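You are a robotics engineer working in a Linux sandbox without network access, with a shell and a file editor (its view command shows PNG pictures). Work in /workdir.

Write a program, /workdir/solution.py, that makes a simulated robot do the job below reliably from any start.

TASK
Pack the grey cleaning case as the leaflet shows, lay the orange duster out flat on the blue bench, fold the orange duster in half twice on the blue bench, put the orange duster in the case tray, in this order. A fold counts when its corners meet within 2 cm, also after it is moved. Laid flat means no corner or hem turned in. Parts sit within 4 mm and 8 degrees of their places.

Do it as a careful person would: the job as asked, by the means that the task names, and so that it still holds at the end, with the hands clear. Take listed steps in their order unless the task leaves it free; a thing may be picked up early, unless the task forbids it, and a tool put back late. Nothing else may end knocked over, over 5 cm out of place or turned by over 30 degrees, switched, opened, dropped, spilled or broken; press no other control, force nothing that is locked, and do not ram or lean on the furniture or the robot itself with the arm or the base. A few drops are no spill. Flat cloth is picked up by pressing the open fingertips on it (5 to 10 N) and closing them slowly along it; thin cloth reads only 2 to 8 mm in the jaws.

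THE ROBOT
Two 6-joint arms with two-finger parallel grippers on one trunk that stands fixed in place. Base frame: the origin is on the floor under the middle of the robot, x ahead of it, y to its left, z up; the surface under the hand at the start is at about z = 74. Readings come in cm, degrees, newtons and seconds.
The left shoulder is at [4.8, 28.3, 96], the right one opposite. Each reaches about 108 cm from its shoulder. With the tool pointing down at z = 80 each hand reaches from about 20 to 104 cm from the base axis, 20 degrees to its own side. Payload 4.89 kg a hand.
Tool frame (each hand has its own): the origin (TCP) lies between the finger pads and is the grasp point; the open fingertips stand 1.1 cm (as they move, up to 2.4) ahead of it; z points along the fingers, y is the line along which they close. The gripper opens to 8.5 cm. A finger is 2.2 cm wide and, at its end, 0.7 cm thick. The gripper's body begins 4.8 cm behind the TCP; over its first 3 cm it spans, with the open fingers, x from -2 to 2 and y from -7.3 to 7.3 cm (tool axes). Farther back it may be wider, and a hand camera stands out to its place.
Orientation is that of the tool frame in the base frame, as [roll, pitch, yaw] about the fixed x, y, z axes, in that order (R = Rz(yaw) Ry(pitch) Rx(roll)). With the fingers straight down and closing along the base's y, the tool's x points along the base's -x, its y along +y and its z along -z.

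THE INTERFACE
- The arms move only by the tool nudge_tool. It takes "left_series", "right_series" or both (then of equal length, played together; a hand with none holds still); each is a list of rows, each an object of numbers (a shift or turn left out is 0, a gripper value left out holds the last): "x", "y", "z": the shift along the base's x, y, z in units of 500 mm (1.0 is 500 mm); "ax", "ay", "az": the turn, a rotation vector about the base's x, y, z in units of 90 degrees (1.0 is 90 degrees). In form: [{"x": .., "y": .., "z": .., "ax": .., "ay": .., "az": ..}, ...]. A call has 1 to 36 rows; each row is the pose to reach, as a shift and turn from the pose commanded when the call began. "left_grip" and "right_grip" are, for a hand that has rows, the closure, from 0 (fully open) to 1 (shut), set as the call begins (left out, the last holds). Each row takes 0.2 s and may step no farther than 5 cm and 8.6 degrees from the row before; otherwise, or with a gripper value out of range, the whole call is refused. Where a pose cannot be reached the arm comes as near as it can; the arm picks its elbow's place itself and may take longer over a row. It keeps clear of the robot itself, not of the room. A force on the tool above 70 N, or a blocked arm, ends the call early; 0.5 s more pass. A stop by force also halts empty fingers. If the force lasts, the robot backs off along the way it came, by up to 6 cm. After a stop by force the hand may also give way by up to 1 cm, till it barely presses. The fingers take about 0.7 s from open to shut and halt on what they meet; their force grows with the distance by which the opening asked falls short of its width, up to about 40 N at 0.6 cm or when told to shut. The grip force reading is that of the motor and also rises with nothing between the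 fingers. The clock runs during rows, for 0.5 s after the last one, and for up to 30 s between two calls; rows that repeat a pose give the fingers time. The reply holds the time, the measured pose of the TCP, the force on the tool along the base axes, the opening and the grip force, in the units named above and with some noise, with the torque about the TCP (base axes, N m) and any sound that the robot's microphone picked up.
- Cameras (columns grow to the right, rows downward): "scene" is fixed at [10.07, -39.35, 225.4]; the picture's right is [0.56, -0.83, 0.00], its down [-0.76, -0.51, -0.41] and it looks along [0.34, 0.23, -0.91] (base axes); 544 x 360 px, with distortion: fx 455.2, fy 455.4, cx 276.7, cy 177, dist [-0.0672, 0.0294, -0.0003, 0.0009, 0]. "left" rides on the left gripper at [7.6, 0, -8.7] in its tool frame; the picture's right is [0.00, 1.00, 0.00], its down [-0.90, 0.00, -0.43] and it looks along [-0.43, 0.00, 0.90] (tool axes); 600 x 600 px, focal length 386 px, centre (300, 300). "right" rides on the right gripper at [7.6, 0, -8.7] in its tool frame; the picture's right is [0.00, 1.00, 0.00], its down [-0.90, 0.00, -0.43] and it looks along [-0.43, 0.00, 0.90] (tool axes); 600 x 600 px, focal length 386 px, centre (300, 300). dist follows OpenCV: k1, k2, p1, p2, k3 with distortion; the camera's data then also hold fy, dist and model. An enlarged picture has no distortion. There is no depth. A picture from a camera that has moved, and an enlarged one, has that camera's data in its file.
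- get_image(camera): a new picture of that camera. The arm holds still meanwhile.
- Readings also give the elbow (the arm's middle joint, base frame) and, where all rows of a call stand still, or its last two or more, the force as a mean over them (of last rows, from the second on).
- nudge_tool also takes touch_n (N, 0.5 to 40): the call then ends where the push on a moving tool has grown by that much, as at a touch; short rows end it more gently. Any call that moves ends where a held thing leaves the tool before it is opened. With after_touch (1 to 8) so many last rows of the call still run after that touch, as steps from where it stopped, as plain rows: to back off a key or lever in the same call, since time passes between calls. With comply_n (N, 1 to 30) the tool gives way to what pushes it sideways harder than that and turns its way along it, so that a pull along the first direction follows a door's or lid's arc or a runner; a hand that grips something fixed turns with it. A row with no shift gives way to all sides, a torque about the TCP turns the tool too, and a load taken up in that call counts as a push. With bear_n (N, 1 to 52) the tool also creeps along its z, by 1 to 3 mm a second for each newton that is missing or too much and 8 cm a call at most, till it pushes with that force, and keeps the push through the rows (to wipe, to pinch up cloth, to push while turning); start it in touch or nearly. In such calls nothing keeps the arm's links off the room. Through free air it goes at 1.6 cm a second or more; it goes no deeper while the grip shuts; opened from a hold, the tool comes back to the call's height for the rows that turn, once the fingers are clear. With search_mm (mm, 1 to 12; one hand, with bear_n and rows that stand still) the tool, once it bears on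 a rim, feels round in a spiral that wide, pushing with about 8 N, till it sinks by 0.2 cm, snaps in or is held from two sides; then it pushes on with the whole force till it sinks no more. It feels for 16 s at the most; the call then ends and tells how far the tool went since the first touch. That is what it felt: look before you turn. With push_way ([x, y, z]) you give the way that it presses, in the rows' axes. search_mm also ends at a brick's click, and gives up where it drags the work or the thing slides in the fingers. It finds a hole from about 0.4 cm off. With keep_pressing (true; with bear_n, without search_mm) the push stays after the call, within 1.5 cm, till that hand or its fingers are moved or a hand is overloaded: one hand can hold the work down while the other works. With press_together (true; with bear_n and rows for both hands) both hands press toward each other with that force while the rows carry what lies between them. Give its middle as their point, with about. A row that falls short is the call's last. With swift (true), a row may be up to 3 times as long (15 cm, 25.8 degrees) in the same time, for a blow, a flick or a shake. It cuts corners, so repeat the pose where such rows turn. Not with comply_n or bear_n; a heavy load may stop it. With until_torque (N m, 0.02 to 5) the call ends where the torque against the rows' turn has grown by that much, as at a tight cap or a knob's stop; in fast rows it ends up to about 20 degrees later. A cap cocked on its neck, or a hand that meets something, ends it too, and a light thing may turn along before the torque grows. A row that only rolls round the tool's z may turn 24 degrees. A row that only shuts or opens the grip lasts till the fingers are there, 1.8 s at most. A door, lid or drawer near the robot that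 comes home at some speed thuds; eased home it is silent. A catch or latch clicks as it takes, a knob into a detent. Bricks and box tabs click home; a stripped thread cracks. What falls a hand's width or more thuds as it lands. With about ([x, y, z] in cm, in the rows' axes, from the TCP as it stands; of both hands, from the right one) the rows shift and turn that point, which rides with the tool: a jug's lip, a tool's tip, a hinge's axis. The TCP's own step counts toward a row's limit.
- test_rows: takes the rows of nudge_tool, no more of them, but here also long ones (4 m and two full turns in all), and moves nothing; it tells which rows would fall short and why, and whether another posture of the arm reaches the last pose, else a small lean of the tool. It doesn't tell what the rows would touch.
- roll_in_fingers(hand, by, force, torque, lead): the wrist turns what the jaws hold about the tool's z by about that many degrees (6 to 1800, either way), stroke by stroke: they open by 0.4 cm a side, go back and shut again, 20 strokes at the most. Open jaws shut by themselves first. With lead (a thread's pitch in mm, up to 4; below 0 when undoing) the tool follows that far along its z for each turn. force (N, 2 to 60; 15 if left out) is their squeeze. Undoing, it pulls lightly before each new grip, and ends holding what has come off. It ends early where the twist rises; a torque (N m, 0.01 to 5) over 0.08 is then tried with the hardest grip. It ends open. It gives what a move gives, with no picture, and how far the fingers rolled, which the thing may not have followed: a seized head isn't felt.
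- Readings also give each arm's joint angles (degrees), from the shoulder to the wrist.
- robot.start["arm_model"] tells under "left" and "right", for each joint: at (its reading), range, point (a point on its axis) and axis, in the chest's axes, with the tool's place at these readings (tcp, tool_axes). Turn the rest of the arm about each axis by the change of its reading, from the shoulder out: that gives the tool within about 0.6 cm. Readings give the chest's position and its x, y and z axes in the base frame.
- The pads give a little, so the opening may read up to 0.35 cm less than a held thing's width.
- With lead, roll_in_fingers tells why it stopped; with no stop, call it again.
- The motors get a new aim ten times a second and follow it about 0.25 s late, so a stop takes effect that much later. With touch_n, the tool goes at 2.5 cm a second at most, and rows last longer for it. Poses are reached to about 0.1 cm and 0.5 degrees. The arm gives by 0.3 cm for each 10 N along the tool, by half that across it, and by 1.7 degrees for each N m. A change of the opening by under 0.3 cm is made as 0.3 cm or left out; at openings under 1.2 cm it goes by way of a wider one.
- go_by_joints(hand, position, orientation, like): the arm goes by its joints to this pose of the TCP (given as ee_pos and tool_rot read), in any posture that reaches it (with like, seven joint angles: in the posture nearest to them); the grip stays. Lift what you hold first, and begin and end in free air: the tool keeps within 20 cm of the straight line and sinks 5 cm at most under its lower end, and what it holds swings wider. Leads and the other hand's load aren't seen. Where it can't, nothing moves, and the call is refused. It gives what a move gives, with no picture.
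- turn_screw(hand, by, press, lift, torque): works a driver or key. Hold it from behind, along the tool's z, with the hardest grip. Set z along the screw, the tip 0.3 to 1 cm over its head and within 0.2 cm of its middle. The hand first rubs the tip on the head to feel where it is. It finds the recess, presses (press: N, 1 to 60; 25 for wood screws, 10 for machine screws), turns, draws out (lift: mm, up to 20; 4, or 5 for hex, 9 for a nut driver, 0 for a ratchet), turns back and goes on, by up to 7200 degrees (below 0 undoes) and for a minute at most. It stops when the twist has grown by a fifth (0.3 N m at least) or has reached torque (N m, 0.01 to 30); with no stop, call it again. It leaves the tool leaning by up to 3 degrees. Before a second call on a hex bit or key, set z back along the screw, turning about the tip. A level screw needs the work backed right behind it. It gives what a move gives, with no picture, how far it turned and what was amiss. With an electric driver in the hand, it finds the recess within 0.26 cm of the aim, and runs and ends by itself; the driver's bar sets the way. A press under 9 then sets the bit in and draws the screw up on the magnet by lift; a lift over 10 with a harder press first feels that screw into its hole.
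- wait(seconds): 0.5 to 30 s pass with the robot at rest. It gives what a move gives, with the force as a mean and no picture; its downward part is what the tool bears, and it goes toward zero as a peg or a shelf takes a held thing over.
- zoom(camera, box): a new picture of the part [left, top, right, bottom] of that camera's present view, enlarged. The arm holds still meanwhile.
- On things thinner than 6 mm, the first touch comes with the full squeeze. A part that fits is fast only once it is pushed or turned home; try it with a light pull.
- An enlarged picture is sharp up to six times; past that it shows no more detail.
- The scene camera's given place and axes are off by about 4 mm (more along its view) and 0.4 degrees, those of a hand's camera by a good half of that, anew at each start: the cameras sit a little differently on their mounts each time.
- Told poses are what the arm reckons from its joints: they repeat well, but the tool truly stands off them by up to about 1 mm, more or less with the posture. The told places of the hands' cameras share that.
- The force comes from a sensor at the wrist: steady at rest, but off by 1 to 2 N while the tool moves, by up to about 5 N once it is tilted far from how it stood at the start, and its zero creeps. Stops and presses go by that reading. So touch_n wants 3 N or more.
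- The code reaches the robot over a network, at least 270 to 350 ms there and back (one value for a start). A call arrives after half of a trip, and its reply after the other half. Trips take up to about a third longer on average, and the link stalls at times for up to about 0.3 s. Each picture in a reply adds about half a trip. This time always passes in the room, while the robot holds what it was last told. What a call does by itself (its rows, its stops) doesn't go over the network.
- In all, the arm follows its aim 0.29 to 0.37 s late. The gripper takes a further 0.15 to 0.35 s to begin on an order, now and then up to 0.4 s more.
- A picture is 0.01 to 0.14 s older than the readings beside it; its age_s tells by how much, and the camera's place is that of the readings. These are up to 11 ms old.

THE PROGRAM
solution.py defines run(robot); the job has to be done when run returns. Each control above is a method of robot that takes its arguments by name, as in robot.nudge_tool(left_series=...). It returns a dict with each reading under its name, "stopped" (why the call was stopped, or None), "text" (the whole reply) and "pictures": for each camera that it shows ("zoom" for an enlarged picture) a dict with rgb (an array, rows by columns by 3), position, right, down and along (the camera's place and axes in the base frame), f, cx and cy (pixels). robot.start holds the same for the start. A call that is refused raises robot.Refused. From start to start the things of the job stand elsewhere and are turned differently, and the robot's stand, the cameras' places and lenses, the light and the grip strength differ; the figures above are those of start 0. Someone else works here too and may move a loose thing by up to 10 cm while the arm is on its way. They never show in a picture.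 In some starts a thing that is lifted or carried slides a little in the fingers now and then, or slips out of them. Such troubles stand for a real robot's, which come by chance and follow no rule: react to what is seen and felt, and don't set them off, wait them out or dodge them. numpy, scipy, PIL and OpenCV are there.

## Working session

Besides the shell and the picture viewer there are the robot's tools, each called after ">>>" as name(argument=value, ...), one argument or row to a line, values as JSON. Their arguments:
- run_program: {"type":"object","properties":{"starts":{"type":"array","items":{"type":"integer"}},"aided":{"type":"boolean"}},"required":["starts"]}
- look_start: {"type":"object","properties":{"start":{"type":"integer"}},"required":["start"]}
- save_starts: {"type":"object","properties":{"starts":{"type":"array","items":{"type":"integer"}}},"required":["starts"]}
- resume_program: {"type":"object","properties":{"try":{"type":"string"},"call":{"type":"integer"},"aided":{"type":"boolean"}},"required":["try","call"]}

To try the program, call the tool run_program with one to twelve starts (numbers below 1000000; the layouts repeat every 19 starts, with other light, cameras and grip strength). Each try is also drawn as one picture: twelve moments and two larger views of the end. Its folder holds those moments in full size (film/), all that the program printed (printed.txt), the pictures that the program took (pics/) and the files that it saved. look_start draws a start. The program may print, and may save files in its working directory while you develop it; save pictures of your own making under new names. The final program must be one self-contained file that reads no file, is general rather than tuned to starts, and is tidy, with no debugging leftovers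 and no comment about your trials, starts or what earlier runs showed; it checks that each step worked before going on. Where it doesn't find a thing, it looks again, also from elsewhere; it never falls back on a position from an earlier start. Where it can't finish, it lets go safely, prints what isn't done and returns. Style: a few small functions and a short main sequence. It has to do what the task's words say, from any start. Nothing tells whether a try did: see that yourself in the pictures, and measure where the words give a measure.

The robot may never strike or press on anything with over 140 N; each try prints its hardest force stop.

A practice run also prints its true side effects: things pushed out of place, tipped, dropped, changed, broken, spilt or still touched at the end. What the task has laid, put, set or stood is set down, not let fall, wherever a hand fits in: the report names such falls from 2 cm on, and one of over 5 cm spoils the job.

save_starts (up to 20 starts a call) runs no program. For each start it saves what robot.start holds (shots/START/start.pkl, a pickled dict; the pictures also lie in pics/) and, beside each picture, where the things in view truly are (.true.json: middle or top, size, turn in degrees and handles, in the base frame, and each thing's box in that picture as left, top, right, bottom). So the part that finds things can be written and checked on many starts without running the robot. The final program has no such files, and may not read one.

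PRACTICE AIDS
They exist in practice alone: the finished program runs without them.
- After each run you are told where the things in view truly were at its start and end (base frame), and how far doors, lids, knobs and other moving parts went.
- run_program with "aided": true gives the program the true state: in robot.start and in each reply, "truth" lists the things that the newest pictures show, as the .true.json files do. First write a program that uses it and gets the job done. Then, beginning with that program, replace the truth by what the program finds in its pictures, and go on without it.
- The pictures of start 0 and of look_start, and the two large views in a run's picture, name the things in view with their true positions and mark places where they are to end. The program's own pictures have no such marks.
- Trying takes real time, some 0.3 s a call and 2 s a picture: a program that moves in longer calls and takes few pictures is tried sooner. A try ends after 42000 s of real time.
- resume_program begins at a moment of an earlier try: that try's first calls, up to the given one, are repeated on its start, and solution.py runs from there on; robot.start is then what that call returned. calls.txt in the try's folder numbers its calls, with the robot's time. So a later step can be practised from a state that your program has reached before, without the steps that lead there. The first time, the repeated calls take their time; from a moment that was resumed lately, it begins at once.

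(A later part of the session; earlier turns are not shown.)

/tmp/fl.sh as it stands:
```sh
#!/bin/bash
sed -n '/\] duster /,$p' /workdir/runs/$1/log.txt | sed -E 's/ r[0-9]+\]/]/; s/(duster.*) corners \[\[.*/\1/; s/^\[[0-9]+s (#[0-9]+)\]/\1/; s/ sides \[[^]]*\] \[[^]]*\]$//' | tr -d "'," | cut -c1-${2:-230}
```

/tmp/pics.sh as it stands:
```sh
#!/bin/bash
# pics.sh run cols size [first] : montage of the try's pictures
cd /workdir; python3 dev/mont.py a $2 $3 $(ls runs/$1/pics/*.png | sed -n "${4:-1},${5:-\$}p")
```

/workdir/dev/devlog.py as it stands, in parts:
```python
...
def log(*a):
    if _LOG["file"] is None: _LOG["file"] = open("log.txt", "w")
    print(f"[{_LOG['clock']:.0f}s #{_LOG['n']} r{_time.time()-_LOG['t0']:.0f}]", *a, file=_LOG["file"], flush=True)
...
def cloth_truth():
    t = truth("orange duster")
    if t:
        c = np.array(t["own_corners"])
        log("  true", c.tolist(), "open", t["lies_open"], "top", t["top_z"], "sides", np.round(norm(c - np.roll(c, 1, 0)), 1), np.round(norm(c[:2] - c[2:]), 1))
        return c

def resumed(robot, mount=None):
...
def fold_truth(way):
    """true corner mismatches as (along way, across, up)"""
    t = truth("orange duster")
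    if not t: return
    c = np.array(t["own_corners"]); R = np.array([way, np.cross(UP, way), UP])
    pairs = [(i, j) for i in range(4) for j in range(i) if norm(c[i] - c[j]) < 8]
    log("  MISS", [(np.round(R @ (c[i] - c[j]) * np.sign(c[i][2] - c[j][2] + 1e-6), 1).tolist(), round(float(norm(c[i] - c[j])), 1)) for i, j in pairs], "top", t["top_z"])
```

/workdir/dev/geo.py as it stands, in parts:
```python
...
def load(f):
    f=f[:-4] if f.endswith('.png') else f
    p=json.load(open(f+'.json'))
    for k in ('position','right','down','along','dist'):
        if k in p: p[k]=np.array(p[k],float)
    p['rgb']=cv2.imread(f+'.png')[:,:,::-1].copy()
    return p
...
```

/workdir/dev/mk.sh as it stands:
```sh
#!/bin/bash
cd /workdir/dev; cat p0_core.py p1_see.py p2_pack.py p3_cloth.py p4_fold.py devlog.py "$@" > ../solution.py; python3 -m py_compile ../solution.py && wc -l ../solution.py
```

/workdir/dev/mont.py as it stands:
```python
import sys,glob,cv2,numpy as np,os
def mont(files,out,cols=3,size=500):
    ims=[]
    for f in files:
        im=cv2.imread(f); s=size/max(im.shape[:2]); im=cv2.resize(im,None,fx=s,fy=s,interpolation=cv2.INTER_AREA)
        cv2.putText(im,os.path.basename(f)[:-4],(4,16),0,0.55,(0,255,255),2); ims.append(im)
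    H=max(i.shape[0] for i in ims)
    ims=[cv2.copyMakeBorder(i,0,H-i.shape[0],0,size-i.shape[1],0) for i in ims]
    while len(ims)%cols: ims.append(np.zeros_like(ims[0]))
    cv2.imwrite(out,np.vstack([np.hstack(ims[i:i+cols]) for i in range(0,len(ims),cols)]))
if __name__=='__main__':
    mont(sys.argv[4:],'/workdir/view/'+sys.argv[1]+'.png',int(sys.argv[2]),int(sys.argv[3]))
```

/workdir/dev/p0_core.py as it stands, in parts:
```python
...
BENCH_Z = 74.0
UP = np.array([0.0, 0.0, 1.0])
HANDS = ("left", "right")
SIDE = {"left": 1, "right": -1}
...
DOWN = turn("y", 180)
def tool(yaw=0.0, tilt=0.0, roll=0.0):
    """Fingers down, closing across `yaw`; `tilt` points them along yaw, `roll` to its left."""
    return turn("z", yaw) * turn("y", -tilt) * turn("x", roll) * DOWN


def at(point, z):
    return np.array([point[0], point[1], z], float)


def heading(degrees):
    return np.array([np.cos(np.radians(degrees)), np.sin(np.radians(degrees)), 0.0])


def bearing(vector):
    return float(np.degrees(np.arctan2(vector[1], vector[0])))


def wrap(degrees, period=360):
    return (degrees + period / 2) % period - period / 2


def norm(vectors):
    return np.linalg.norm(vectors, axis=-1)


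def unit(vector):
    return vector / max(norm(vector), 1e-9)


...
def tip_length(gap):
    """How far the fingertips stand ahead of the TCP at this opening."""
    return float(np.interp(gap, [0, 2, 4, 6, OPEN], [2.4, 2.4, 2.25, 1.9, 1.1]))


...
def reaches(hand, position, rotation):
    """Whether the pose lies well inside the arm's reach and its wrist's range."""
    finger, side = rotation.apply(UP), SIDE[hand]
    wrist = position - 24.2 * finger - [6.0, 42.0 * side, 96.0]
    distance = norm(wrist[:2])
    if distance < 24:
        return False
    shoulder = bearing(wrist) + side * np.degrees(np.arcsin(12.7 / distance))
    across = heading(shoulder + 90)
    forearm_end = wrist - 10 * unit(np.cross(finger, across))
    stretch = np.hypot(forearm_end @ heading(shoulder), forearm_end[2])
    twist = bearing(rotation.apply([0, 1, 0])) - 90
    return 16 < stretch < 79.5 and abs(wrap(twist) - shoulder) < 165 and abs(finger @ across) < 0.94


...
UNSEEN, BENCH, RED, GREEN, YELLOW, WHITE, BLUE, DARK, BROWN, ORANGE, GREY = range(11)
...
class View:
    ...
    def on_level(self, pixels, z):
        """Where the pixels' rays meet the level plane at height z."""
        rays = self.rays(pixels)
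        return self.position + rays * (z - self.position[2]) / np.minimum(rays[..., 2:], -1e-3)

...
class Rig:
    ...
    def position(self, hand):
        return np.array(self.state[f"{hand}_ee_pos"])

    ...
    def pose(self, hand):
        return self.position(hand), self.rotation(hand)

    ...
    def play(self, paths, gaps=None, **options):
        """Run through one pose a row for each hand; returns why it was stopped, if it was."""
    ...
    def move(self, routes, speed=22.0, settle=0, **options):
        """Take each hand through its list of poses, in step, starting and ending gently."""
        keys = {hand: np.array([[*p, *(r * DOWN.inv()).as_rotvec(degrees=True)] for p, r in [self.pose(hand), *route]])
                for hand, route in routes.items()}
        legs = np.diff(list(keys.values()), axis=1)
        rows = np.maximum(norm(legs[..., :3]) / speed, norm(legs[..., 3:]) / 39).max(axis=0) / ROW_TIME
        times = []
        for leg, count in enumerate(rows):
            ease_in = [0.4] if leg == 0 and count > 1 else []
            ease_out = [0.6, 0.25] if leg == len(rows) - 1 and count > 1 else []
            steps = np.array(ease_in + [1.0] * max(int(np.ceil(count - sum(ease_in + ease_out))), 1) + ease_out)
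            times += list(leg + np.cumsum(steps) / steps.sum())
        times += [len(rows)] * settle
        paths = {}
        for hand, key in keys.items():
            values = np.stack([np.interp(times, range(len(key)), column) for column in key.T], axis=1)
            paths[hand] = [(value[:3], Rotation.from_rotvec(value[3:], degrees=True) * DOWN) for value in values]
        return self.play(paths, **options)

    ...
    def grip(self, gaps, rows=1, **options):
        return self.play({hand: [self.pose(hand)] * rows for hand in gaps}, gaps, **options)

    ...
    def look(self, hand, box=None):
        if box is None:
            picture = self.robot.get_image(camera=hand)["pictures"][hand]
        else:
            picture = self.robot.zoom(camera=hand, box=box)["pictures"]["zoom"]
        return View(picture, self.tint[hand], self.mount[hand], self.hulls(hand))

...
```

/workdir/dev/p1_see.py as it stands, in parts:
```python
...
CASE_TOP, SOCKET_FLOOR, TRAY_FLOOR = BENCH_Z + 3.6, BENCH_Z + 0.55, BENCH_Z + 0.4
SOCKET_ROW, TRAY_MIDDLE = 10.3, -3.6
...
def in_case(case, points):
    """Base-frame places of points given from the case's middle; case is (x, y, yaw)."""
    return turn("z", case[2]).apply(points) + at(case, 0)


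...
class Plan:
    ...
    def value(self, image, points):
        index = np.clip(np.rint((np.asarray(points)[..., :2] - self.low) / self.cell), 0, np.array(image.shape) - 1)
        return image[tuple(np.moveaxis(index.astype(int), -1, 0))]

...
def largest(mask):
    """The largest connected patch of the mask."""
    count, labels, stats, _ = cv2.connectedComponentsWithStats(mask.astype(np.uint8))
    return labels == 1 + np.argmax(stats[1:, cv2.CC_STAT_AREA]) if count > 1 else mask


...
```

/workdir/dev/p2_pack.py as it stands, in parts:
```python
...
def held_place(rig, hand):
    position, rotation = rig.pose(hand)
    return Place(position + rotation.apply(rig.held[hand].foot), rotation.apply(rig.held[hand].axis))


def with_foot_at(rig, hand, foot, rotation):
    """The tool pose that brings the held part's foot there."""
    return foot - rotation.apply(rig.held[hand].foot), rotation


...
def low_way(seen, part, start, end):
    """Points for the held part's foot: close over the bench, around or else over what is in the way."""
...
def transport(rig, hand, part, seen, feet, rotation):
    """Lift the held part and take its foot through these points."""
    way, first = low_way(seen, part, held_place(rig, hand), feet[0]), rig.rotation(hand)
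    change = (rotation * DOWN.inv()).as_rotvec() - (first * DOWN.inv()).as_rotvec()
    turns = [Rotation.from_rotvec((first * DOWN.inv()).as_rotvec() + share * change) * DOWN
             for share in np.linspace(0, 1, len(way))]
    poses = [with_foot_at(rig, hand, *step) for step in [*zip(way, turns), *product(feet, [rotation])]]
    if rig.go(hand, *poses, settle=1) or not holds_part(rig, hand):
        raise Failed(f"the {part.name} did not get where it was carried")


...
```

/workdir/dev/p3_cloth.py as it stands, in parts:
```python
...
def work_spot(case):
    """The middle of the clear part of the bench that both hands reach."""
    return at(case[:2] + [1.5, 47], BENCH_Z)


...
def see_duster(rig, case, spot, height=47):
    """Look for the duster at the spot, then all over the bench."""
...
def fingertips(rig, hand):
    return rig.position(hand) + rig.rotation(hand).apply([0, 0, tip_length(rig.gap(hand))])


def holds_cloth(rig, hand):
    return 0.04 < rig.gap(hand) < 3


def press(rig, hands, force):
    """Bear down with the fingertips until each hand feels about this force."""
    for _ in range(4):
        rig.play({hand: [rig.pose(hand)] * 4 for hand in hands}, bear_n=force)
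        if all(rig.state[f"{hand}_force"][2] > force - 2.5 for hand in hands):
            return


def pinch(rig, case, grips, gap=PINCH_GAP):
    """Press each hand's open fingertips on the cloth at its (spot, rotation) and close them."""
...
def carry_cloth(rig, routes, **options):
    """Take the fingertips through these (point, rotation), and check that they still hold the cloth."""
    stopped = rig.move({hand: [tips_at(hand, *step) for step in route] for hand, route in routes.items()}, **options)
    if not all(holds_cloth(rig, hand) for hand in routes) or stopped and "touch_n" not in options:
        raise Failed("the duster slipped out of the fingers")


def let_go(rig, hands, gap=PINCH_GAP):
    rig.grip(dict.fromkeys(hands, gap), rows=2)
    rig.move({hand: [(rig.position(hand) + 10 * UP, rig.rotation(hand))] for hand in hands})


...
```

```bash
cd /workdir; python3 - <<'E'
import pickle
s=pickle.load(open('shots/3/start.pkl','rb'))
m=s['arm_model']
for h in ('left','right'):
    print(h)
    v=m[h]
    print(v if not isinstance(v,dict) else {k:(x if k!='joints' else '') for k,x in v.items()})
    for j in (v.get('joints') if isinstance(v,dict) else []): print('  ',j)
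E
grep -n "test_rows" dev/*.py | head -5; cat dev/x1.py | head -60
```

```text
left
{'at': [-10.35, 12.4, 0.0, 90.95, 103.34, 90.0, -10.35], 'range': [[-170.0, 170.0], [-95.0, 112.0], [0.0, 0.0], [2.0, 164.0], [-66.0, 273.0], [-170.0, 170.0], [-175.0, 175.0]], 'point': [[6.0, 42.0, 0.0], [8.48, 28.42, 0.0], [8.48, 28.42, 0.0], [15.11, 42.95, 41.51], [52.63, 49.8, 32.45], [54.91, 37.31, 32.45], [64.74, 39.1, 22.45]], 'axis': [[0.0, 0.0, -1.0], [-0.1796, 0.9837, 0.0], [0.0, 0.0, 0.0], [-0.1796, 0.9837, 0.0], [0.1796, -0.9837, 0.0], [0.9837, 0.1796, -0.0003], [0.0003, 0.0, 1.0]], 'slides': [False, False, False, False, False, False, False], 'tcp': [64.74, 39.1, 8.25], 'tool_axes': [[-1.0, 0.0001, 0.0003], [0.0001, 1.0, 0.0], [-0.0003, 0.0, -1.0]]}

def cloth_truth(tag):
    t = truth("orange duster")
    c = np.array(t["own_corners"])
    log(tag, c.tolist(), "open", t["lies_open"], "top", t["top_z"], "sides", np.round(norm(c - np.roll(c, 1, 0)), 1), "diag", np.round(norm(c[:2] - c[2:]), 1))
    return c


def see_duster(rig, centre, case):
    rig.move({"left": [(at(centre + [-4, 0, 0], 120), tool())], "right": [parked("right", case)]}, gaps=dict.fromkeys(HANDS, OPEN), speed=24)
    view = rig.look("left")
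    plan = Plan(cell=0.25)
    mask = largest(plan.opened(plan.colours([view], BENCH_Z + 0.3)[0] == ORANGE, 0.7))
    contour = max(cv2.findContours(mask.astype(np.uint8), cv2.RETR_EXTERNAL, cv2.CHAIN_APPROX_NONE)[0], key=len)[:, 0]
    log("area", mask.sum() / 16)
    return plan.points(BENCH_Z)[contour[:, 1], contour[:, 0]], plan.points(BENCH_Z)[mask].mean(axis=0)


def pinch(rig, spots, gap=4.0):
    pose = lambda z: {h: [(at(p, z + tip_length(gap)), tool(y))] for h, (p, y) in spots.items()}
    rig.move({h: pose(86)[h] + pose(76)[h] for h in spots}, gaps=dict.fromkeys(spots, gap), speed=24)
    rig.move(pose(74.5), touch_n=8)
    rig.play({h: [rig.pose(h)] * 3 for h in spots}, bear_n=7)
    log("pressed", [(round(rig.position(h)[2] - tip_length(gap), 2), rig.state[h + "_force"][2]) for h in spots])
    rig.grip(dict.fromkeys(spots, 0), rows=3, bear_n=7)
    log("pinched", [(rig.gap(h), round(rig.position(h)[2] - 2.4, 2)) for h in spots])


def unpinch(rig, hands):
    rig.play({h: [rig.pose(h)] * 2 for h in hands}, bear_n=3)
    rig.grip(dict.fromkeys(hands, 4.5), rows=2)
    rig.move({h: [(rig.position(h) + 12 * UP, rig.rotation(h))] for h in hands})


def closing_yaw(direction, prefer=0):
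    return prefer + wrap(bearing(direction) - 90 - prefer, 180)


def cloth_test(rig, case):
    near = case[0] - 17.5
    home = np.array([near + 20, max(case[1] + 40, 5), BENCH_Z])
    withdraw(rig)
    outline, centre = see_duster(rig, np.array([near + 28, case[1] + 63, BENCH_Z]), case)
    cloth_truth("heap")
    tip = outline[np.argmax(norm(outline - centre))]
    inward = unit(centre - tip)
    log("tip", tip)
    pinch(rig, {"left": (tip + 2.8 * inward, closing_yaw(inward))})
    rig.go("left", (at(centre, 100), rig.rotation("left")), (at(home + [0, 20, 0], 120), tool()), settle=3)
    rig.look("left")
    c = cloth_truth("hanging")
    side = norm(c[:2] - c[2:]).max() / 1.41
    drop = rig.position("left")[2] - c[:, 2].min()
    rig.go("left", (at(home + [0, 14, 0], 74 + drop - 3), tool()), (at(home + [0, -18, 0], 77.5), tool()))
    unpinch(rig, ["left"])
    for _ in range(2):
        outline, centre = see_duster(rig, home, case)
        c = cloth_truth("laid")
        shown = [norm((outline - k)[:, :2]).min() for k in c]
        log("corner to outline", np.round(shown, 1))Traceback (most recent call last):
  File "<stdin>", line 8, in <module>
TypeError: 'NoneType' object is not iterable
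```

```bash
cd /workdir/dev; cp p4_fold.py old_laying3.txt; python3 - <<'E'
import re
s=open('p0_core.py').read()
s=s.replace('''def at(point, z):''','''def tool_angles(hand, rotation):
    """The yaw, tilt and roll of a tool rotation, the yaw within the range of this hand's wrist."""
    yaw, pitch, roll = (rotation * DOWN.inv()).as_euler("ZYX", degrees=True)
    return np.array([wrap(yaw + 25 * SIDE[hand]) - 25 * SIDE[hand], -pitch, roll])


def at(point, z):''')
s=s.replace('''        keys = {hand: np.array([[*p, *(r * DOWN.inv()).as_rotvec(degrees=True)] for p, r in [self.pose(hand), *route]])
''','''        keys = {hand: np.array([[*p, *tool_angles(hand, r)] for p, r in [self.pose(hand), *route]])
''')
s=s.replace("norm(legs[..., 3:]) / 39)","norm(legs[..., 3:]) / 36)")
s=s.replace("(value[:3], Rotation.from_rotvec(value[3:], degrees=True) * DOWN)","(value[:3], tool(*value[3:]))")
s=s.replace("abs(wrap(twist) - shoulder) < 165","abs(wrap(twist - shoulder)) < 170")
open('p0_core.py','w').write(s)
s=open('p2_pack.py').read()
old=s[s.index("    way, first = low_way"):s.index("    poses = [with_foot_at(rig, hand, *step)")]
s=s.replace(old,'''    way = low_way(seen, part, held_place(rig, hand), feet[0])
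    turns = [tool(*angles) for angles in np.linspace(tool_angles(hand, rig.rotation(hand)), tool_angles(hand, rotation), len(way))]
''')
open('p2_pack.py','w').write(s)
E
cat > p4_fold.py <<'E'


# ---------------------------------------------------------------- folding

OPT = dict(lean=5, gap=3.0, depth=2.0, side=1.5, tilt=2, land=1.7, give=1.0, arc=0.8, stretch=0.2, drop=0.9, tip=0, open=4.0)


def tilted(rotation, toward, degrees):
    """The tool's rotation with its fingers swung toward this level direction."""
    return Rotation.from_rotvec(degrees * np.cross(toward, UP), degrees=True) * rotation


def edge_of(duster, toward):
    """The ends of the duster's edge that faces this way, the left hand's first, and the edge's outward direction."""
    ends = sorted(duster.corners[np.argsort(-duster.corners @ toward)[:2]], key=lambda corner: -corner @ heading(45))
    outward = unit(np.cross(ends[0] - ends[1], UP))
    return np.array(ends), outward * np.sign(outward @ toward)


def facing(hand, across, limit=-200):
    """The rotation for an end of an edge: closing across the edge, the camera away from the other hand."""
    yaw = tool_angles(hand, tool(bearing(-SIDE[hand] * across)))[0]
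    return tool(max(yaw, limit), OPT["lean"])


def lower_corner(rig, hand, direction):
    """The duster's farthest point on the bench in this direction, as the hand's camera shows it."""
    view = rig.look(hand)
    rows, columns = np.nonzero(largest(cv2.morphologyEx((view.colours == ORANGE).astype(np.uint8), cv2.MORPH_OPEN, np.ones((3, 3)))))
    points = view.on_level(np.stack([columns, rows], axis=1), BENCH_Z + 0.2)
    return points[np.argmax(points @ direction)]


def clamp(rig, duster, toward, limit=-200):
    """Take the duster's edge by both ends: one fingertip presses on it, the other sweeps it up."""
    ends, outward = edge_of(duster, toward)
    across, gap, routes = unit(ends[0] - ends[1]), OPT["gap"], {}
    for hand, end in zip(HANDS, ends):
        line = end - OPT["side"] * SIDE[hand] * across
        offsets = duster.outline - line
        edge = line + np.max(offsets[(abs(offsets @ across) < 0.8) & (abs(offsets @ outward) < 4)] @ outward) * outward
        rotation = tilted(facing(hand, across, limit), -outward, OPT["tilt"])
        spot = at(edge - (OPT["depth"] - gap / 2) * outward, BENCH_Z + 0.2) - rotation.apply([0, 0, tip_length(gap)])
        routes[hand] = [(spot + height * UP + aside * SIDE[hand] * across, rotation) for height, aside in ((22, 8), (8, 0), (1, 0))]
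    rig.move(routes, gaps=dict.fromkeys(HANDS, gap), settle=1)
    log("short", [np.round(rig.position(h) - routes[h][-1][0], 1).tolist() for h in HANDS])
    press(rig, HANDS, 8)
    rig.play({hand: [(rig.position(hand) - OPT["give"] * gap / 2 * outward, rig.rotation(hand))] * 3 for hand in HANDS},
             dict.fromkeys(HANDS, 0), bear_n=8)
    weak = [hand for hand in HANDS if rig.state[f"{hand}_gripper_force"] < 20 and holds_cloth(rig, hand)]
    if weak:
        rig.grip({hand: rig.gap(hand) + 0.35 for hand in weak})
        rig.grip(dict.fromkeys(weak, 0))
    log("clamped", [(rig.gap(h), rig.state[h + "_gripper_force"], h in weak) for h in HANDS], [np.round(fingertips(rig, h), 1).tolist() for h in HANDS])
    for h in HANDS: rig.look(h, [200, 230, 400, 430])
    cloth_truth()
    return ends, outward


def fold(rig, duster, toward):
    """Lay the edge that faces this way on the opposite one."""
    ends, outward = clamp(rig, duster, toward)
    goals, _ = edge_of(duster, -toward)
    starts = np.array([fingertips(rig, hand) for hand in HANDS])
    width = norm(starts[0] - starts[1]) + OPT["stretch"]

    def held_at(corners, height):
        across = unit(corners[0] - corners[1])
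        centre = at(corners.mean(axis=0), BENCH_Z + height) + OPT["land"] * outward
        return np.array([centre + SIDE[hand] * width / 2 * across for hand in HANDS]), [facing(hand, across, -167) for hand in HANDS]

    finish, rotations = held_at(goals, 0)
    arc = [(starts + finish) / 2 + (starts - finish) / 2 * np.cos(angle) + OPT["arc"] * norm(starts - finish).mean() / 2 * np.sin(angle) * UP
           for angle in np.radians([25, 55, 90, 120, 140])]
    carry_cloth(rig, {hand: [(points[index], rotations[index]) for points in arc] for index, hand in enumerate(HANDS)}, speed=12, settle=1)
    across = unit(goals[0] - goals[1])
    seen = np.array([lower_corner(rig, hand, SIDE[hand] * across - outward) for hand in HANDS])
    log("lower corners moved", np.round(seen - goals, 1)[:, :2].tolist(), "width", round(width, 1), round(norm(seen[0] - seen[1]), 1), [(rig.gap(h), rig.state[h + "_force"][:2]) for h in HANDS]); cloth_truth()
    finish, rotations = held_at(seen, OPT["drop"])
    carry_cloth(rig, {hand: [(finish[index] + 0.7 * outward + 2 * UP, rotations[index]), (finish[index], tilted(rotations[index], outward, OPT["tip"]))] for index, hand in enumerate(HANDS)}, speed=8, settle=1)
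    cloth_truth()
    let_go(rig, HANDS, OPT["open"])
    rig.look("left"); rig.look("right"); fold_truth(-outward)
    rig.move({hand: [(rig.position(hand) + 8 * UP + 8 * SIDE[hand] * across, rig.rotation(hand))] for hand in HANDS})


def stow(rig, case, duster, toward):
    """Take the folded duster by its open edge and lay it in the tray."""
    ends, outward = clamp(rig, duster, toward, -167)
    width = norm(fingertips(rig, "left") - fingertips(rig, "right"))
    way, across = heading(case[2] + 180), heading(case[2] + 90)
    end = in_case(case, [TRAY_MIDDLE - 5.3, 2, TRAY_FLOOR])
    lifted = {hand: [(fingertips(rig, hand) - back * outward + height * UP, rig.rotation(hand)) for back, height in ((5, 8), (12, 17), (12, 21))] for hand in HANDS}
    carry_cloth(rig, lifted, speed=14)
    start = np.mean([route[-1][0] for route in lifted.values()], axis=0)
    first = unit(lifted["left"][-1][0] - lifted["right"][-1][0])
    steps = [(start + share * (end - 13.5 * way + 20 * UP - start), heading(bearing(first) + min(share * 2, 1) * (bearing(across) - bearing(first)))) for share in (0.125, 0.25, 0.375, 0.5, 1)]
    steps += [(end - back * way + height * UP, across) for back, height in ((13.5, 13.5), (1.5, 3), (0, 1.2))]
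    carry_cloth(rig, {hand: [(point + SIDE[hand] * width / 2 * line, facing(hand, line)) for point, line in steps] for hand in HANDS}, speed=14, settle=1)
    log("laid", [np.round(fingertips(rig, h), 1).tolist() for h in HANDS], [rig.gap(h) for h in HANDS]); cloth_truth()
    let_go(rig, HANDS, OPT["open"])
    rig.look("left"); rig.look("right"); fold_truth(way)
E
cat > x3.py <<'E'

def run(robot):
    rig = resumed(robot, [0.08, -0.011, -0.168, 0.229, 0.14, 0.066]); case = np.array([58.33, -33.54, 0])
    duster = see_duster(rig, case, work_spot(case))
    fold(rig, duster, heading(0))
    duster = see_duster(rig, case, work_spot(case), 36)
    OPT.update(lean=9, side=1.8, stretch=0)
    fold(rig, duster, heading(-90))
    duster = see_duster(rig, case, duster.centre + [0, 7, 0], 28)
    stow(rig, case, duster, heading(90))
    duster = see_duster(rig, case, in_case(case, [TRAY_MIDDLE, 0, TRAY_FLOOR]), 28)
E
./mk.sh x3.py
```

```text
1428 ../solution.py
```

>>> resume_program(
  try="008_start3",
  call=267,
  aided=true,
)

```text
start 3: the program crashed; ended at 708 s after 11 calls; force stops 0; side effects: ck cloth is still touched; picture: runs/022_start3/film.png
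truly, at the start (base frame, cm): contact cleaner can middle [49.1, 33.6, 80.2], turned -89.0 degrees; swab tube middle [44.9, 0.9, 78.4], turned 133.0 degrees; polish jar middle [57.0, 7.4, 76.7], turned 74.0 degrees; dusting brush middle [56.8, 24.8, 74.8], turned -117.0 degrees; spirit bottle middle [50.3, 40.6, 78.1], turned 8.0 degrees; dial oil vial middle [51.6, 16.1, 77.9], turned -91.0 degrees; orange duster middle [69.6, 23.5, 76.1], its own corners [[65.3, 21.3, 74.1], [71.4, 15.5, 74.1], [63.8, 23.5, 74.7], [72.0, 34.8, 74.1]], 23% lying open; blue bench top [74.8, -3.5, 74.0], turned -90.0 degrees; case tray top [54.7, -34.0, 74.4], turned -90.0 degrees; grey cleaning case middle [58.3, -34.0, 75.8], turned -90.0 degrees; leaflet middle [87.1, -39.0, 87.3], turned -87.0 degrees
truly, at the end (base frame, cm): contact cleaner can middle [68.6, -24.0, 80.8], turned 57.0 degrees; swab tube middle [68.5, -28.4, 79.0], turned 123.0 degrees; polish jar middle [68.6, -32.8, 77.4], turned 76.0 degrees; dusting brush middle [68.6, -36.9, 80.7], turned -90.0 degrees; orange duster middle [57.7, 11.9, 74.4], its own corners [[44.3, -3.2, 74.1], [68.1, -1.1, 79.6], [71.7, 26.7, 75.0], [43.0, 25.7, 74.3]], 93% lying open; blue bench top [74.8, -3.5, 74.0], turned -90.0 degrees; grey cleaning case middle [58.3, -33.6, 75.8], turned -90.0 degrees; leaflet middle [87.1, -39.0, 87.3], turned -87.0 degrees
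Traceback (most recent call last):
  File "solution.py", line 1422, in run
    fold(rig, duster, heading(0))
    ~~~~^^^^^^^^^^^^^^^^^^^^^^^^^
  File "solution.py", line 1339, in fold
    carry_cloth(rig, {hand: [(points[index], rotations[index]) for points in arc] for index, hand in enumerate(HANDS)}, speed=12, settle=1)
    ~~~~~~~~~~~^^^^^^^^^^^^^^^^^^^^^^^^^^^^^^^^^^^^^^^^^^^^^^^^^^^^^^^^^^^^^^^^^^^^^^^^^^^^^^^^^^^^^^^^^^^^^^^^^^^^^^^^^^^^^^^^^^^^^^^^^^^^
  File "solution.py", line 1157, in carry_cloth
    raise Failed("the duster slipped out of the fingers")
<run_path>.Failed: the duster slipped out of the fingers
```

```bash
cd /workdir; R=$(ls runs | tail -1); /tmp/fl.sh $R; /tmp/pics.sh $R 6 300 5
```

```text
#4 duster 836 sides [28.4 27.9 27.8 28.5]
#4   true [[43.5 -1.9 74.1] [71.1 -1.1 75.4] [71.8 27.4 74.5] [43.2 26.7 74.3]] open 0.98 top 75.4
#5 short [[0.1 -0.0 0.0] [0.0 0.1 -0.0]]
#8 clamped [(0.0 25.2 False) (0.21 30.4 False)] [[70.1 25.3 74.2] [70.2 0.1 74.3]]
#10   true [[44.6 -3.3 74.1] [70.2 -1.0 75.4] [70.0 26.7 74.1] [42.9 25.7 74.3]] open 0.93 top 76.5
#11 STOP stopped in row 4 (left hand): the held thing left the tool
```

View /workdir/view/a.png

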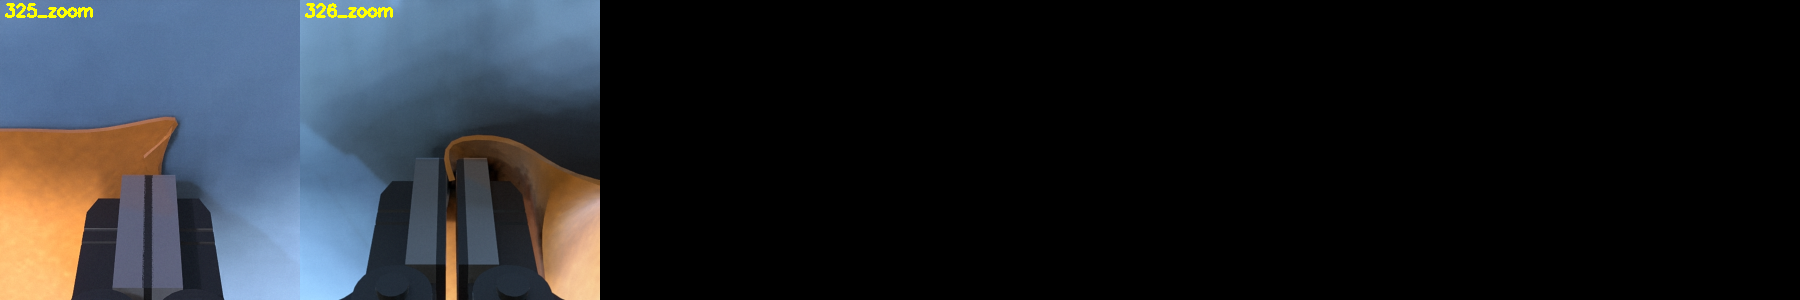

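```bash
cd /workdir/dev; cat > x3.py <<'E'

def run(robot):
    rig = resumed(robot, [0.08, -0.011, -0.168, 0.229, 0.14, 0.066]); case = np.array([58.33, -33.54, 0])
    duster = see_duster(rig, case, work_spot(case))
    OPT.update(depth=3.3, gap=3.0, tilt=0, give=0, land=3.0)
    fold(rig, duster, heading(180))
    duster = see_duster(rig, case, work_spot(case), 36)
    OPT.update(lean=9, side=1.8, stretch=0, depth=3.6, gap=3.3)
    fold(rig, duster, heading(-90))
    duster = see_duster(rig, case, duster.centre + [0, 7, 0], 28)
E
./mk.sh x3.py; cat > /tmp/res.sh <<'E'
cd /workdir; R=$(ls runs | tail -1); /tmp/fl.sh $R; /tmp/pics.sh $R ${1:-6} ${2:-300} 5
E
chmod +x /tmp/res.sh
```

```text
1427 ../solution.py
```

>>> resume_program(
  try="008_start3",
  call=267,
  aided=true,
)

```text
start 3: the program crashed; ended at 758 s after 34 calls; force stops 0; side effects: none; picture: runs/023_start3/film.png
truly, at the start (base frame, cm): contact cleaner can middle [49.1, 33.6, 80.2], turned -89.0 degrees; swab tube middle [44.9, 0.9, 78.4], turned 133.0 degrees; polish jar middle [57.0, 7.4, 76.7], turned 74.0 degrees; dusting brush middle [56.8, 24.8, 74.8], turned -117.0 degrees; spirit bottle middle [50.3, 40.6, 78.1], turned 8.0 degrees; dial oil vial middle [51.6, 16.1, 77.9], turned -91.0 degrees; orange duster middle [69.6, 23.5, 76.1], its own corners [[65.3, 21.3, 74.1], [71.4, 15.5, 74.1], [63.8, 23.5, 74.7], [72.0, 34.8, 74.1]], 23% lying open; blue bench top [74.8, -3.5, 74.0], turned -90.0 degrees; case tray top [54.7, -34.0, 74.4], turned -90.0 degrees; grey cleaning case middle [58.3, -34.0, 75.8], turned -90.0 degrees; leaflet middle [87.1, -39.0, 87.3], turned -87.0 degrees
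truly, at the end (base frame, cm): contact cleaner can middle [68.6, -24.0, 80.8], turned 57.0 degrees; swab tube middle [68.5, -28.4, 79.0], turned 123.0 degrees; polish jar middle [68.6, -32.8, 77.4], turned 76.0 degrees; dusting brush middle [68.6, -36.9, 80.7], turned -90.0 degrees; spirit bottle middle [68.6, -40.4, 78.7], turned 8.0 degrees; dial oil vial middle [68.6, -44.1, 78.5], turned 79.0 degrees; orange duster middle [65.0, 13.2, 74.4], its own corners [[66.0, -1.4, 74.5], [70.7, -0.6, 75.4], [72.6, 27.3, 74.6], [65.9, 27.0, 74.5]], 46% lying open; blue bench top [74.8, -3.5, 74.0], turned -90.0 degrees; case tray top [54.7, -33.6, 74.4], turned -90.0 degrees; grey cleaning case middle [58.3, -33.6, 75.8], turned -90.0 degrees; leaflet middle [87.1, -39.0, 87.3], turned -87.0 degrees
Traceback (most recent call last):
  File "solution.py", line 1426, in run
    fold(rig, duster, heading(-90))
    ~~~~^^^^^^^^^^^^^^^^^^^^^^^^^^^
  File "solution.py", line 1339, in fold
    carry_cloth(rig, {hand: [(points[index], rotations[index]) for points in arc] for index, hand in enumerate(HANDS)}, speed=12, settle=1)
    ~~~~~~~~~~~^^^^^^^^^^^^^^^^^^^^^^^^^^^^^^^^^^^^^^^^^^^^^^^^^^^^^^^^^^^^^^^^^^^^^^^^^^^^^^^^^^^^^^^^^^^^^^^^^^^^^^^^^^^^^^^^^^^^^^^^^^^^
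  File "solution.py", line 1157, in carry_cloth
    raise Failed("the duster slipped out of the fingers")
<run_path>.Failed: the duster slipped out of the fingers
```

```bash
/tmp/res.sh 7 260
```

```text
#4 duster 836 sides [28.4 27.9 27.8 28.5]
#4   true [[43.5 -1.9 74.1] [71.1 -1.1 75.4] [71.8 27.4 74.5] [43.2 26.7 74.3]] open 0.98 top 75.4
#5 short [[0.0 -0.0 0.1] [0.0 0.1 0.0]]
#10 clamped [(0.21 28.4 True) (0.21 26.3 True)] [[45.3 24.6 74.2] [45.3 0.1 74.2]]
#12   true [[45.3 -1.7 74.1] [70.4 -1.1 75.4] [71.2 27.5 74.5] [44.2 26.7 74.1]] open 0.96 top 75.4
#15 lower corners moved [[-0.2 -0.0] [-1.6 0.2]] width 24.7 28.4 [(0.21 [0.3 0.0]) (0.21 [-0.2 1.6])]
#15   true [[65.8 -1.6 79.5] [70.2 -0.9 75.4] [71.6 27.4 74.5] [64.8 26.6 78.9]] open 0.46 top 81.2
#16   true [[66.9 -1.4 74.7] [70.4 -0.8 75.4] [72.5 27.3 74.7] [67.4 26.9 74.6]] open 0.46 top 76.7
#20   MISS [([4.7 0.8 0.9] 4.9) ([6.7 0.3 0.1] 6.7)] top 75.8
#25 duster 387 sides [30.1 12.7 28.4 12.7]
#25   true [[66.0 -1.4 74.5] [70.7 -0.6 75.4] [72.6 27.3 74.6] [65.9 27.0 74.5]] open 0.46 top 75.8
#26 short [[0.2 0.0 7.4] [0.0 -0.1 7.1]]
#31 clamped [(0.0 25.2 False) (0.0 25.2 False)] [[69.1 0.6 77.2] [60.9 0.1 76.2]]
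#33   true [[66.0 -1.4 74.5] [70.7 -0.6 75.4] [72.6 27.3 74.6] [65.9 27.0 74.5]] open 0.46 top 75.8
#34 STOP stopped in row 5 (right hand): the arm was blocked (hand on the other arm)
```

View /workdir/view/a.png

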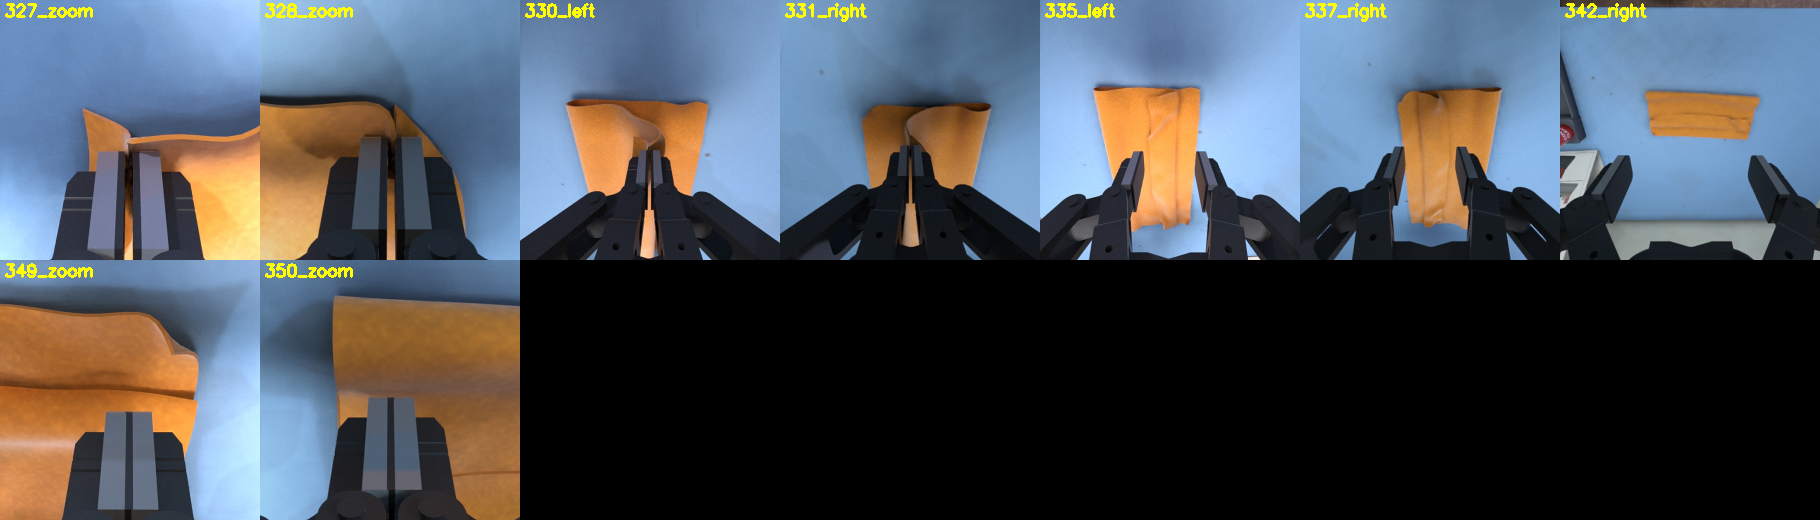

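```bash
cd /workdir/dev; cp p4_fold.py old_clamp.txt; python3 - <<'E'
s=open('p4_fold.py').read()
head=s[:s.index("def facing")]
lc=s[s.index("def lower_corner"):s.index("def clamp")]
head=head.replace(head[head.index("OPT = "):head.index("\n",head.index("OPT = "))],"OPT = dict(gap=3.0, side=0.7, depth=1.0, first=0, last=45, land=1.0, arc=0.8, stretch=0.0, drop=2.0, open=5.0, slack=0.0)")
body='''def fold(rig, case, duster, toward):
    """Lay the edge that faces this way on the opposite one, turning it over with the wrists."""
    ends, outward = edge_of(duster, toward)
    goals, _ = edge_of(duster, -toward)
    across, gap = unit(ends[0] - ends[1]), OPT["gap"]
    upright = tool(wrap(bearing(outward), 180))

    def held_at(corners, inset, height, lean):
        """Fingertip places that have the pads' lower corners this far from the corners."""
        line = unit(corners[0] - corners[1])
        centre = at(corners.mean(axis=0), BENCH_Z + height) + inset * np.cross(line, UP) * np.sign(np.cross(line, UP) @ outward)
        return np.array([centre + SIDE[hand] * width / 2 * line for hand in HANDS])

    rotation = tilted(upright, -outward, OPT["first"])
    width = norm(ends[0] - ends[1]) - 2 * OPT["side"] - gap
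    lean = np.radians(OPT["first"])
    spots = held_at(ends, -OPT["depth"] - (1.1 * np.cos(lean) if lean else 0), 0.2 + 1.1 * np.sin(lean), 0)
    pinch(rig, case, {hand: (spot, rotation) for hand, spot in zip(HANDS, spots)}, gap)
    for h in HANDS: rig.look(h, [150, 180, 450, 480])
    cloth_truth()
    starts = np.array([fingertips(rig, hand) for hand in HANDS])
    width = norm(starts[0] - starts[1]) + OPT["stretch"]
    finish = held_at(goals, OPT["land"] + 1, 0, 0)
    steps = [((starts + finish) / 2 + (starts - finish) / 2 * np.cos(angle) + OPT["arc"] * norm(starts - finish).mean() / 2 * np.sin(angle) * UP,
              tilted(upright, outward, np.interp(angle, [0.4, 2.4], [-OPT["first"], OPT["last"]]))) for angle in np.radians([25, 55, 90, 120, 138])]
    carry_cloth(rig, {hand: [(points[index], rotation) for points, rotation in steps] for index, hand in enumerate(HANDS)}, speed=12, settle=1)
    across = unit(goals[0] - goals[1])
    seen = np.array([lower_corner(rig, hand, SIDE[hand] * across - outward) for hand in HANDS])
    log("lower corners moved", np.round(seen - goals, 1)[:, :2].tolist(), "width", round(width, 1), round(norm(seen[0] - seen[1]), 1), [(rig.gap(h), rig.state[h + "_force"][:2]) for h in HANDS]); cloth_truth()
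    finish = held_at(goals, OPT["land"], OPT["drop"], 0)
    carry_cloth(rig, {hand: [(finish[index], steps[-1][1])] for index, hand in enumerate(HANDS)}, speed=8, settle=1)
    log("tips", [np.round(fingertips(rig, h), 1).tolist() for h in HANDS]); cloth_truth()
    rig.play({hand: [(rig.position(hand) + gap / 2 * SIDE[hand] * across, rig.rotation(hand))] * 3 for hand in HANDS}, dict.fromkeys(HANDS, OPT["open"]))
    rig.look("left"); rig.look("right"); fold_truth(-outward)
    rig.move({hand: [(rig.position(hand) - 4 * outward + 1 * UP, rig.rotation(hand)), (rig.position(hand) - 5 * outward + 10 * UP, rig.rotation(hand))] for hand in HANDS}, speed=10)
    rig.look("left"); rig.look("right"); fold_truth(-outward)
'''
open('p4_fold.py','w').write(head+lc+body)
E
cat > x3.py <<'E'

def run(robot):
    rig = resumed(robot, [0.08, -0.011, -0.168, 0.229, 0.14, 0.066]); case = np.array([58.33, -33.54, 0])
    duster = see_duster(rig, case, work_spot(case))
    OPT.update(first=35, last=20, land=1.5)
    fold(rig, case, duster, heading(180))
    duster = see_duster(rig, case, work_spot(case), 36)
    rig.move({h: [(np.array([60, 13 + 14 * SIDE[h], 100]), tool())] for h in HANDS}, gaps=dict.fromkeys(HANDS, 3))
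    for yaw, roll, tilt in ((0, 0, 0), (0, 4, 0), (0, 8, 0), (0, 12, 0), (0, 0, 40), (0, 8, 40), (25, 0, 0), (-25, 0, 0)):
        rig.move({h: [(np.array([60, 13 + 12 * SIDE[h], 88]) - tool(yaw * SIDE[h], tilt, -roll * SIDE[h]).apply([0, 0, 2.4]), tool(yaw * SIDE[h], tilt, -roll * SIDE[h]))] for h in HANDS})
        rows = {h + "_series": [dict(y=-SIDE[h] * 0.5 * k / 50) for k in range(1, 19)] for h in HANDS}
        log(yaw, roll, tilt, rig.robot.test_rows(**rows)["text"][:200])
E
./mk.sh x3.py
```

```text
1390 ../solution.py
```

>>> resume_program(
  try="008_start3",
  call=267,
  aided=true,
)

```text
start 3: the program ran to its end; ended at 758 s after 45 calls; force stops 0; side effects: none; picture: runs/024_start3/film.png
truly, at the start (base frame, cm): contact cleaner can middle [49.1, 33.6, 80.2], turned -89.0 degrees; swab tube middle [44.9, 0.9, 78.4], turned 133.0 degrees; polish jar middle [57.0, 7.4, 76.7], turned 74.0 degrees; dusting brush middle [56.8, 24.8, 74.8], turned -117.0 degrees; spirit bottle middle [50.3, 40.6, 78.1], turned 8.0 degrees; dial oil vial middle [51.6, 16.1, 77.9], turned -91.0 degrees; orange duster middle [69.6, 23.5, 76.1], its own corners [[65.3, 21.3, 74.1], [71.4, 15.5, 74.1], [63.8, 23.5, 74.7], [72.0, 34.8, 74.1]], 23% lying open; blue bench top [74.8, -3.5, 74.0], turned -90.0 degrees; case tray top [54.7, -34.0, 74.4], turned -90.0 degrees; grey cleaning case middle [58.3, -34.0, 75.8], turned -90.0 degrees; leaflet middle [87.1, -39.0, 87.3], turned -87.0 degrees
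truly, at the end (base frame, cm): contact cleaner can middle [68.6, -24.0, 80.8], turned 57.0 degrees; swab tube middle [68.5, -28.4, 79.0], turned 123.0 degrees; polish jar middle [68.6, -32.8, 77.4], turned 76.0 degrees; dusting brush middle [68.6, -36.9, 80.7], turned -90.0 degrees; spirit bottle middle [68.6, -40.4, 78.7], turned 8.0 degrees; dial oil vial middle [68.6, -44.1, 78.5], turned 79.0 degrees; orange duster middle [66.5, 12.4, 74.4], its own corners [[66.0, -1.7, 75.8], [71.7, -1.2, 75.4], [72.6, 27.4, 74.5], [66.8, 25.2, 74.6]], 45% lying open; blue bench top [74.8, -3.5, 74.0], turned -90.0 degrees; case tray top [54.7, -33.6, 74.4], turned -90.0 degrees; grey cleaning case middle [58.3, -33.6, 75.8], turned -90.0 degrees
```

```bash
/tmp/res.sh 5 330
```

```text
#4 duster 836 sides [28.4 27.9 27.8 28.5]
#4   true [[43.5 -1.9 74.1] [71.1 -1.1 75.4] [71.8 27.4 74.5] [43.2 26.7 74.3]] open 0.98 top 75.4
#12 pinched {left: ([45.5 24.0] 0.21 30.8 True) right: ([45.6 0.6] 0.21 30.8 False)}
#14   true [[43.6 1.8 75.1] [70.8 -1.2 75.3] [71.5 27.5 74.5] [43.7 24.2 74.1]] open 0.91 top 75.8
#17 lower corners moved [[-3.4 0.4] [-3.3 -0.3]] width 20.4 29.2 [(0.21 [0.7 0.2]) (0.21 [-0.2 0.4])]
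#17   true [[64.2 1.1 82.1] [70.9 -1.1 75.3] [71.8 27.4 74.5] [63.8 24.4 81.1]] open 0.46 top 82.9
#18 tips [[70.4 22.9 75.9] [70.1 2.5 76.1]]
#18   true [[68.1 1.3 78.5] [71.6 -0.9 75.4] [72.6 27.4 74.5] [67.7 24.4 77.2]] open 0.44 top 79.0
#21   MISS [([-5.7 -0.5 0.4] 5.7) ([-5.8 -2.2 0.1] 6.2)] top 76.1
#24   MISS [([-5.7 -0.5 0.4] 5.7) ([-5.8 -2.2 0.1] 6.2)] top 76.1
#28 duster 374 sides [30.1 12.6 28.7 11.3]
#28   true [[66.0 -1.7 75.8] [71.7 -1.2 75.4] [72.6 27.4 74.5] [66.8 25.2 74.6]] open 0.45 top 76.1
#31 0 0 0 every row is in reach
#33 0 4 0 every row is in reach
#35 0 8 0 every row is in reach
#37 0 12 0 every row is in reach
#39 0 0 40 every row is in reach
#41 0 8 40 every row is in reach
#43 25 0 0 every row is in reach
#45 -25 0 0 every row is in reach
```

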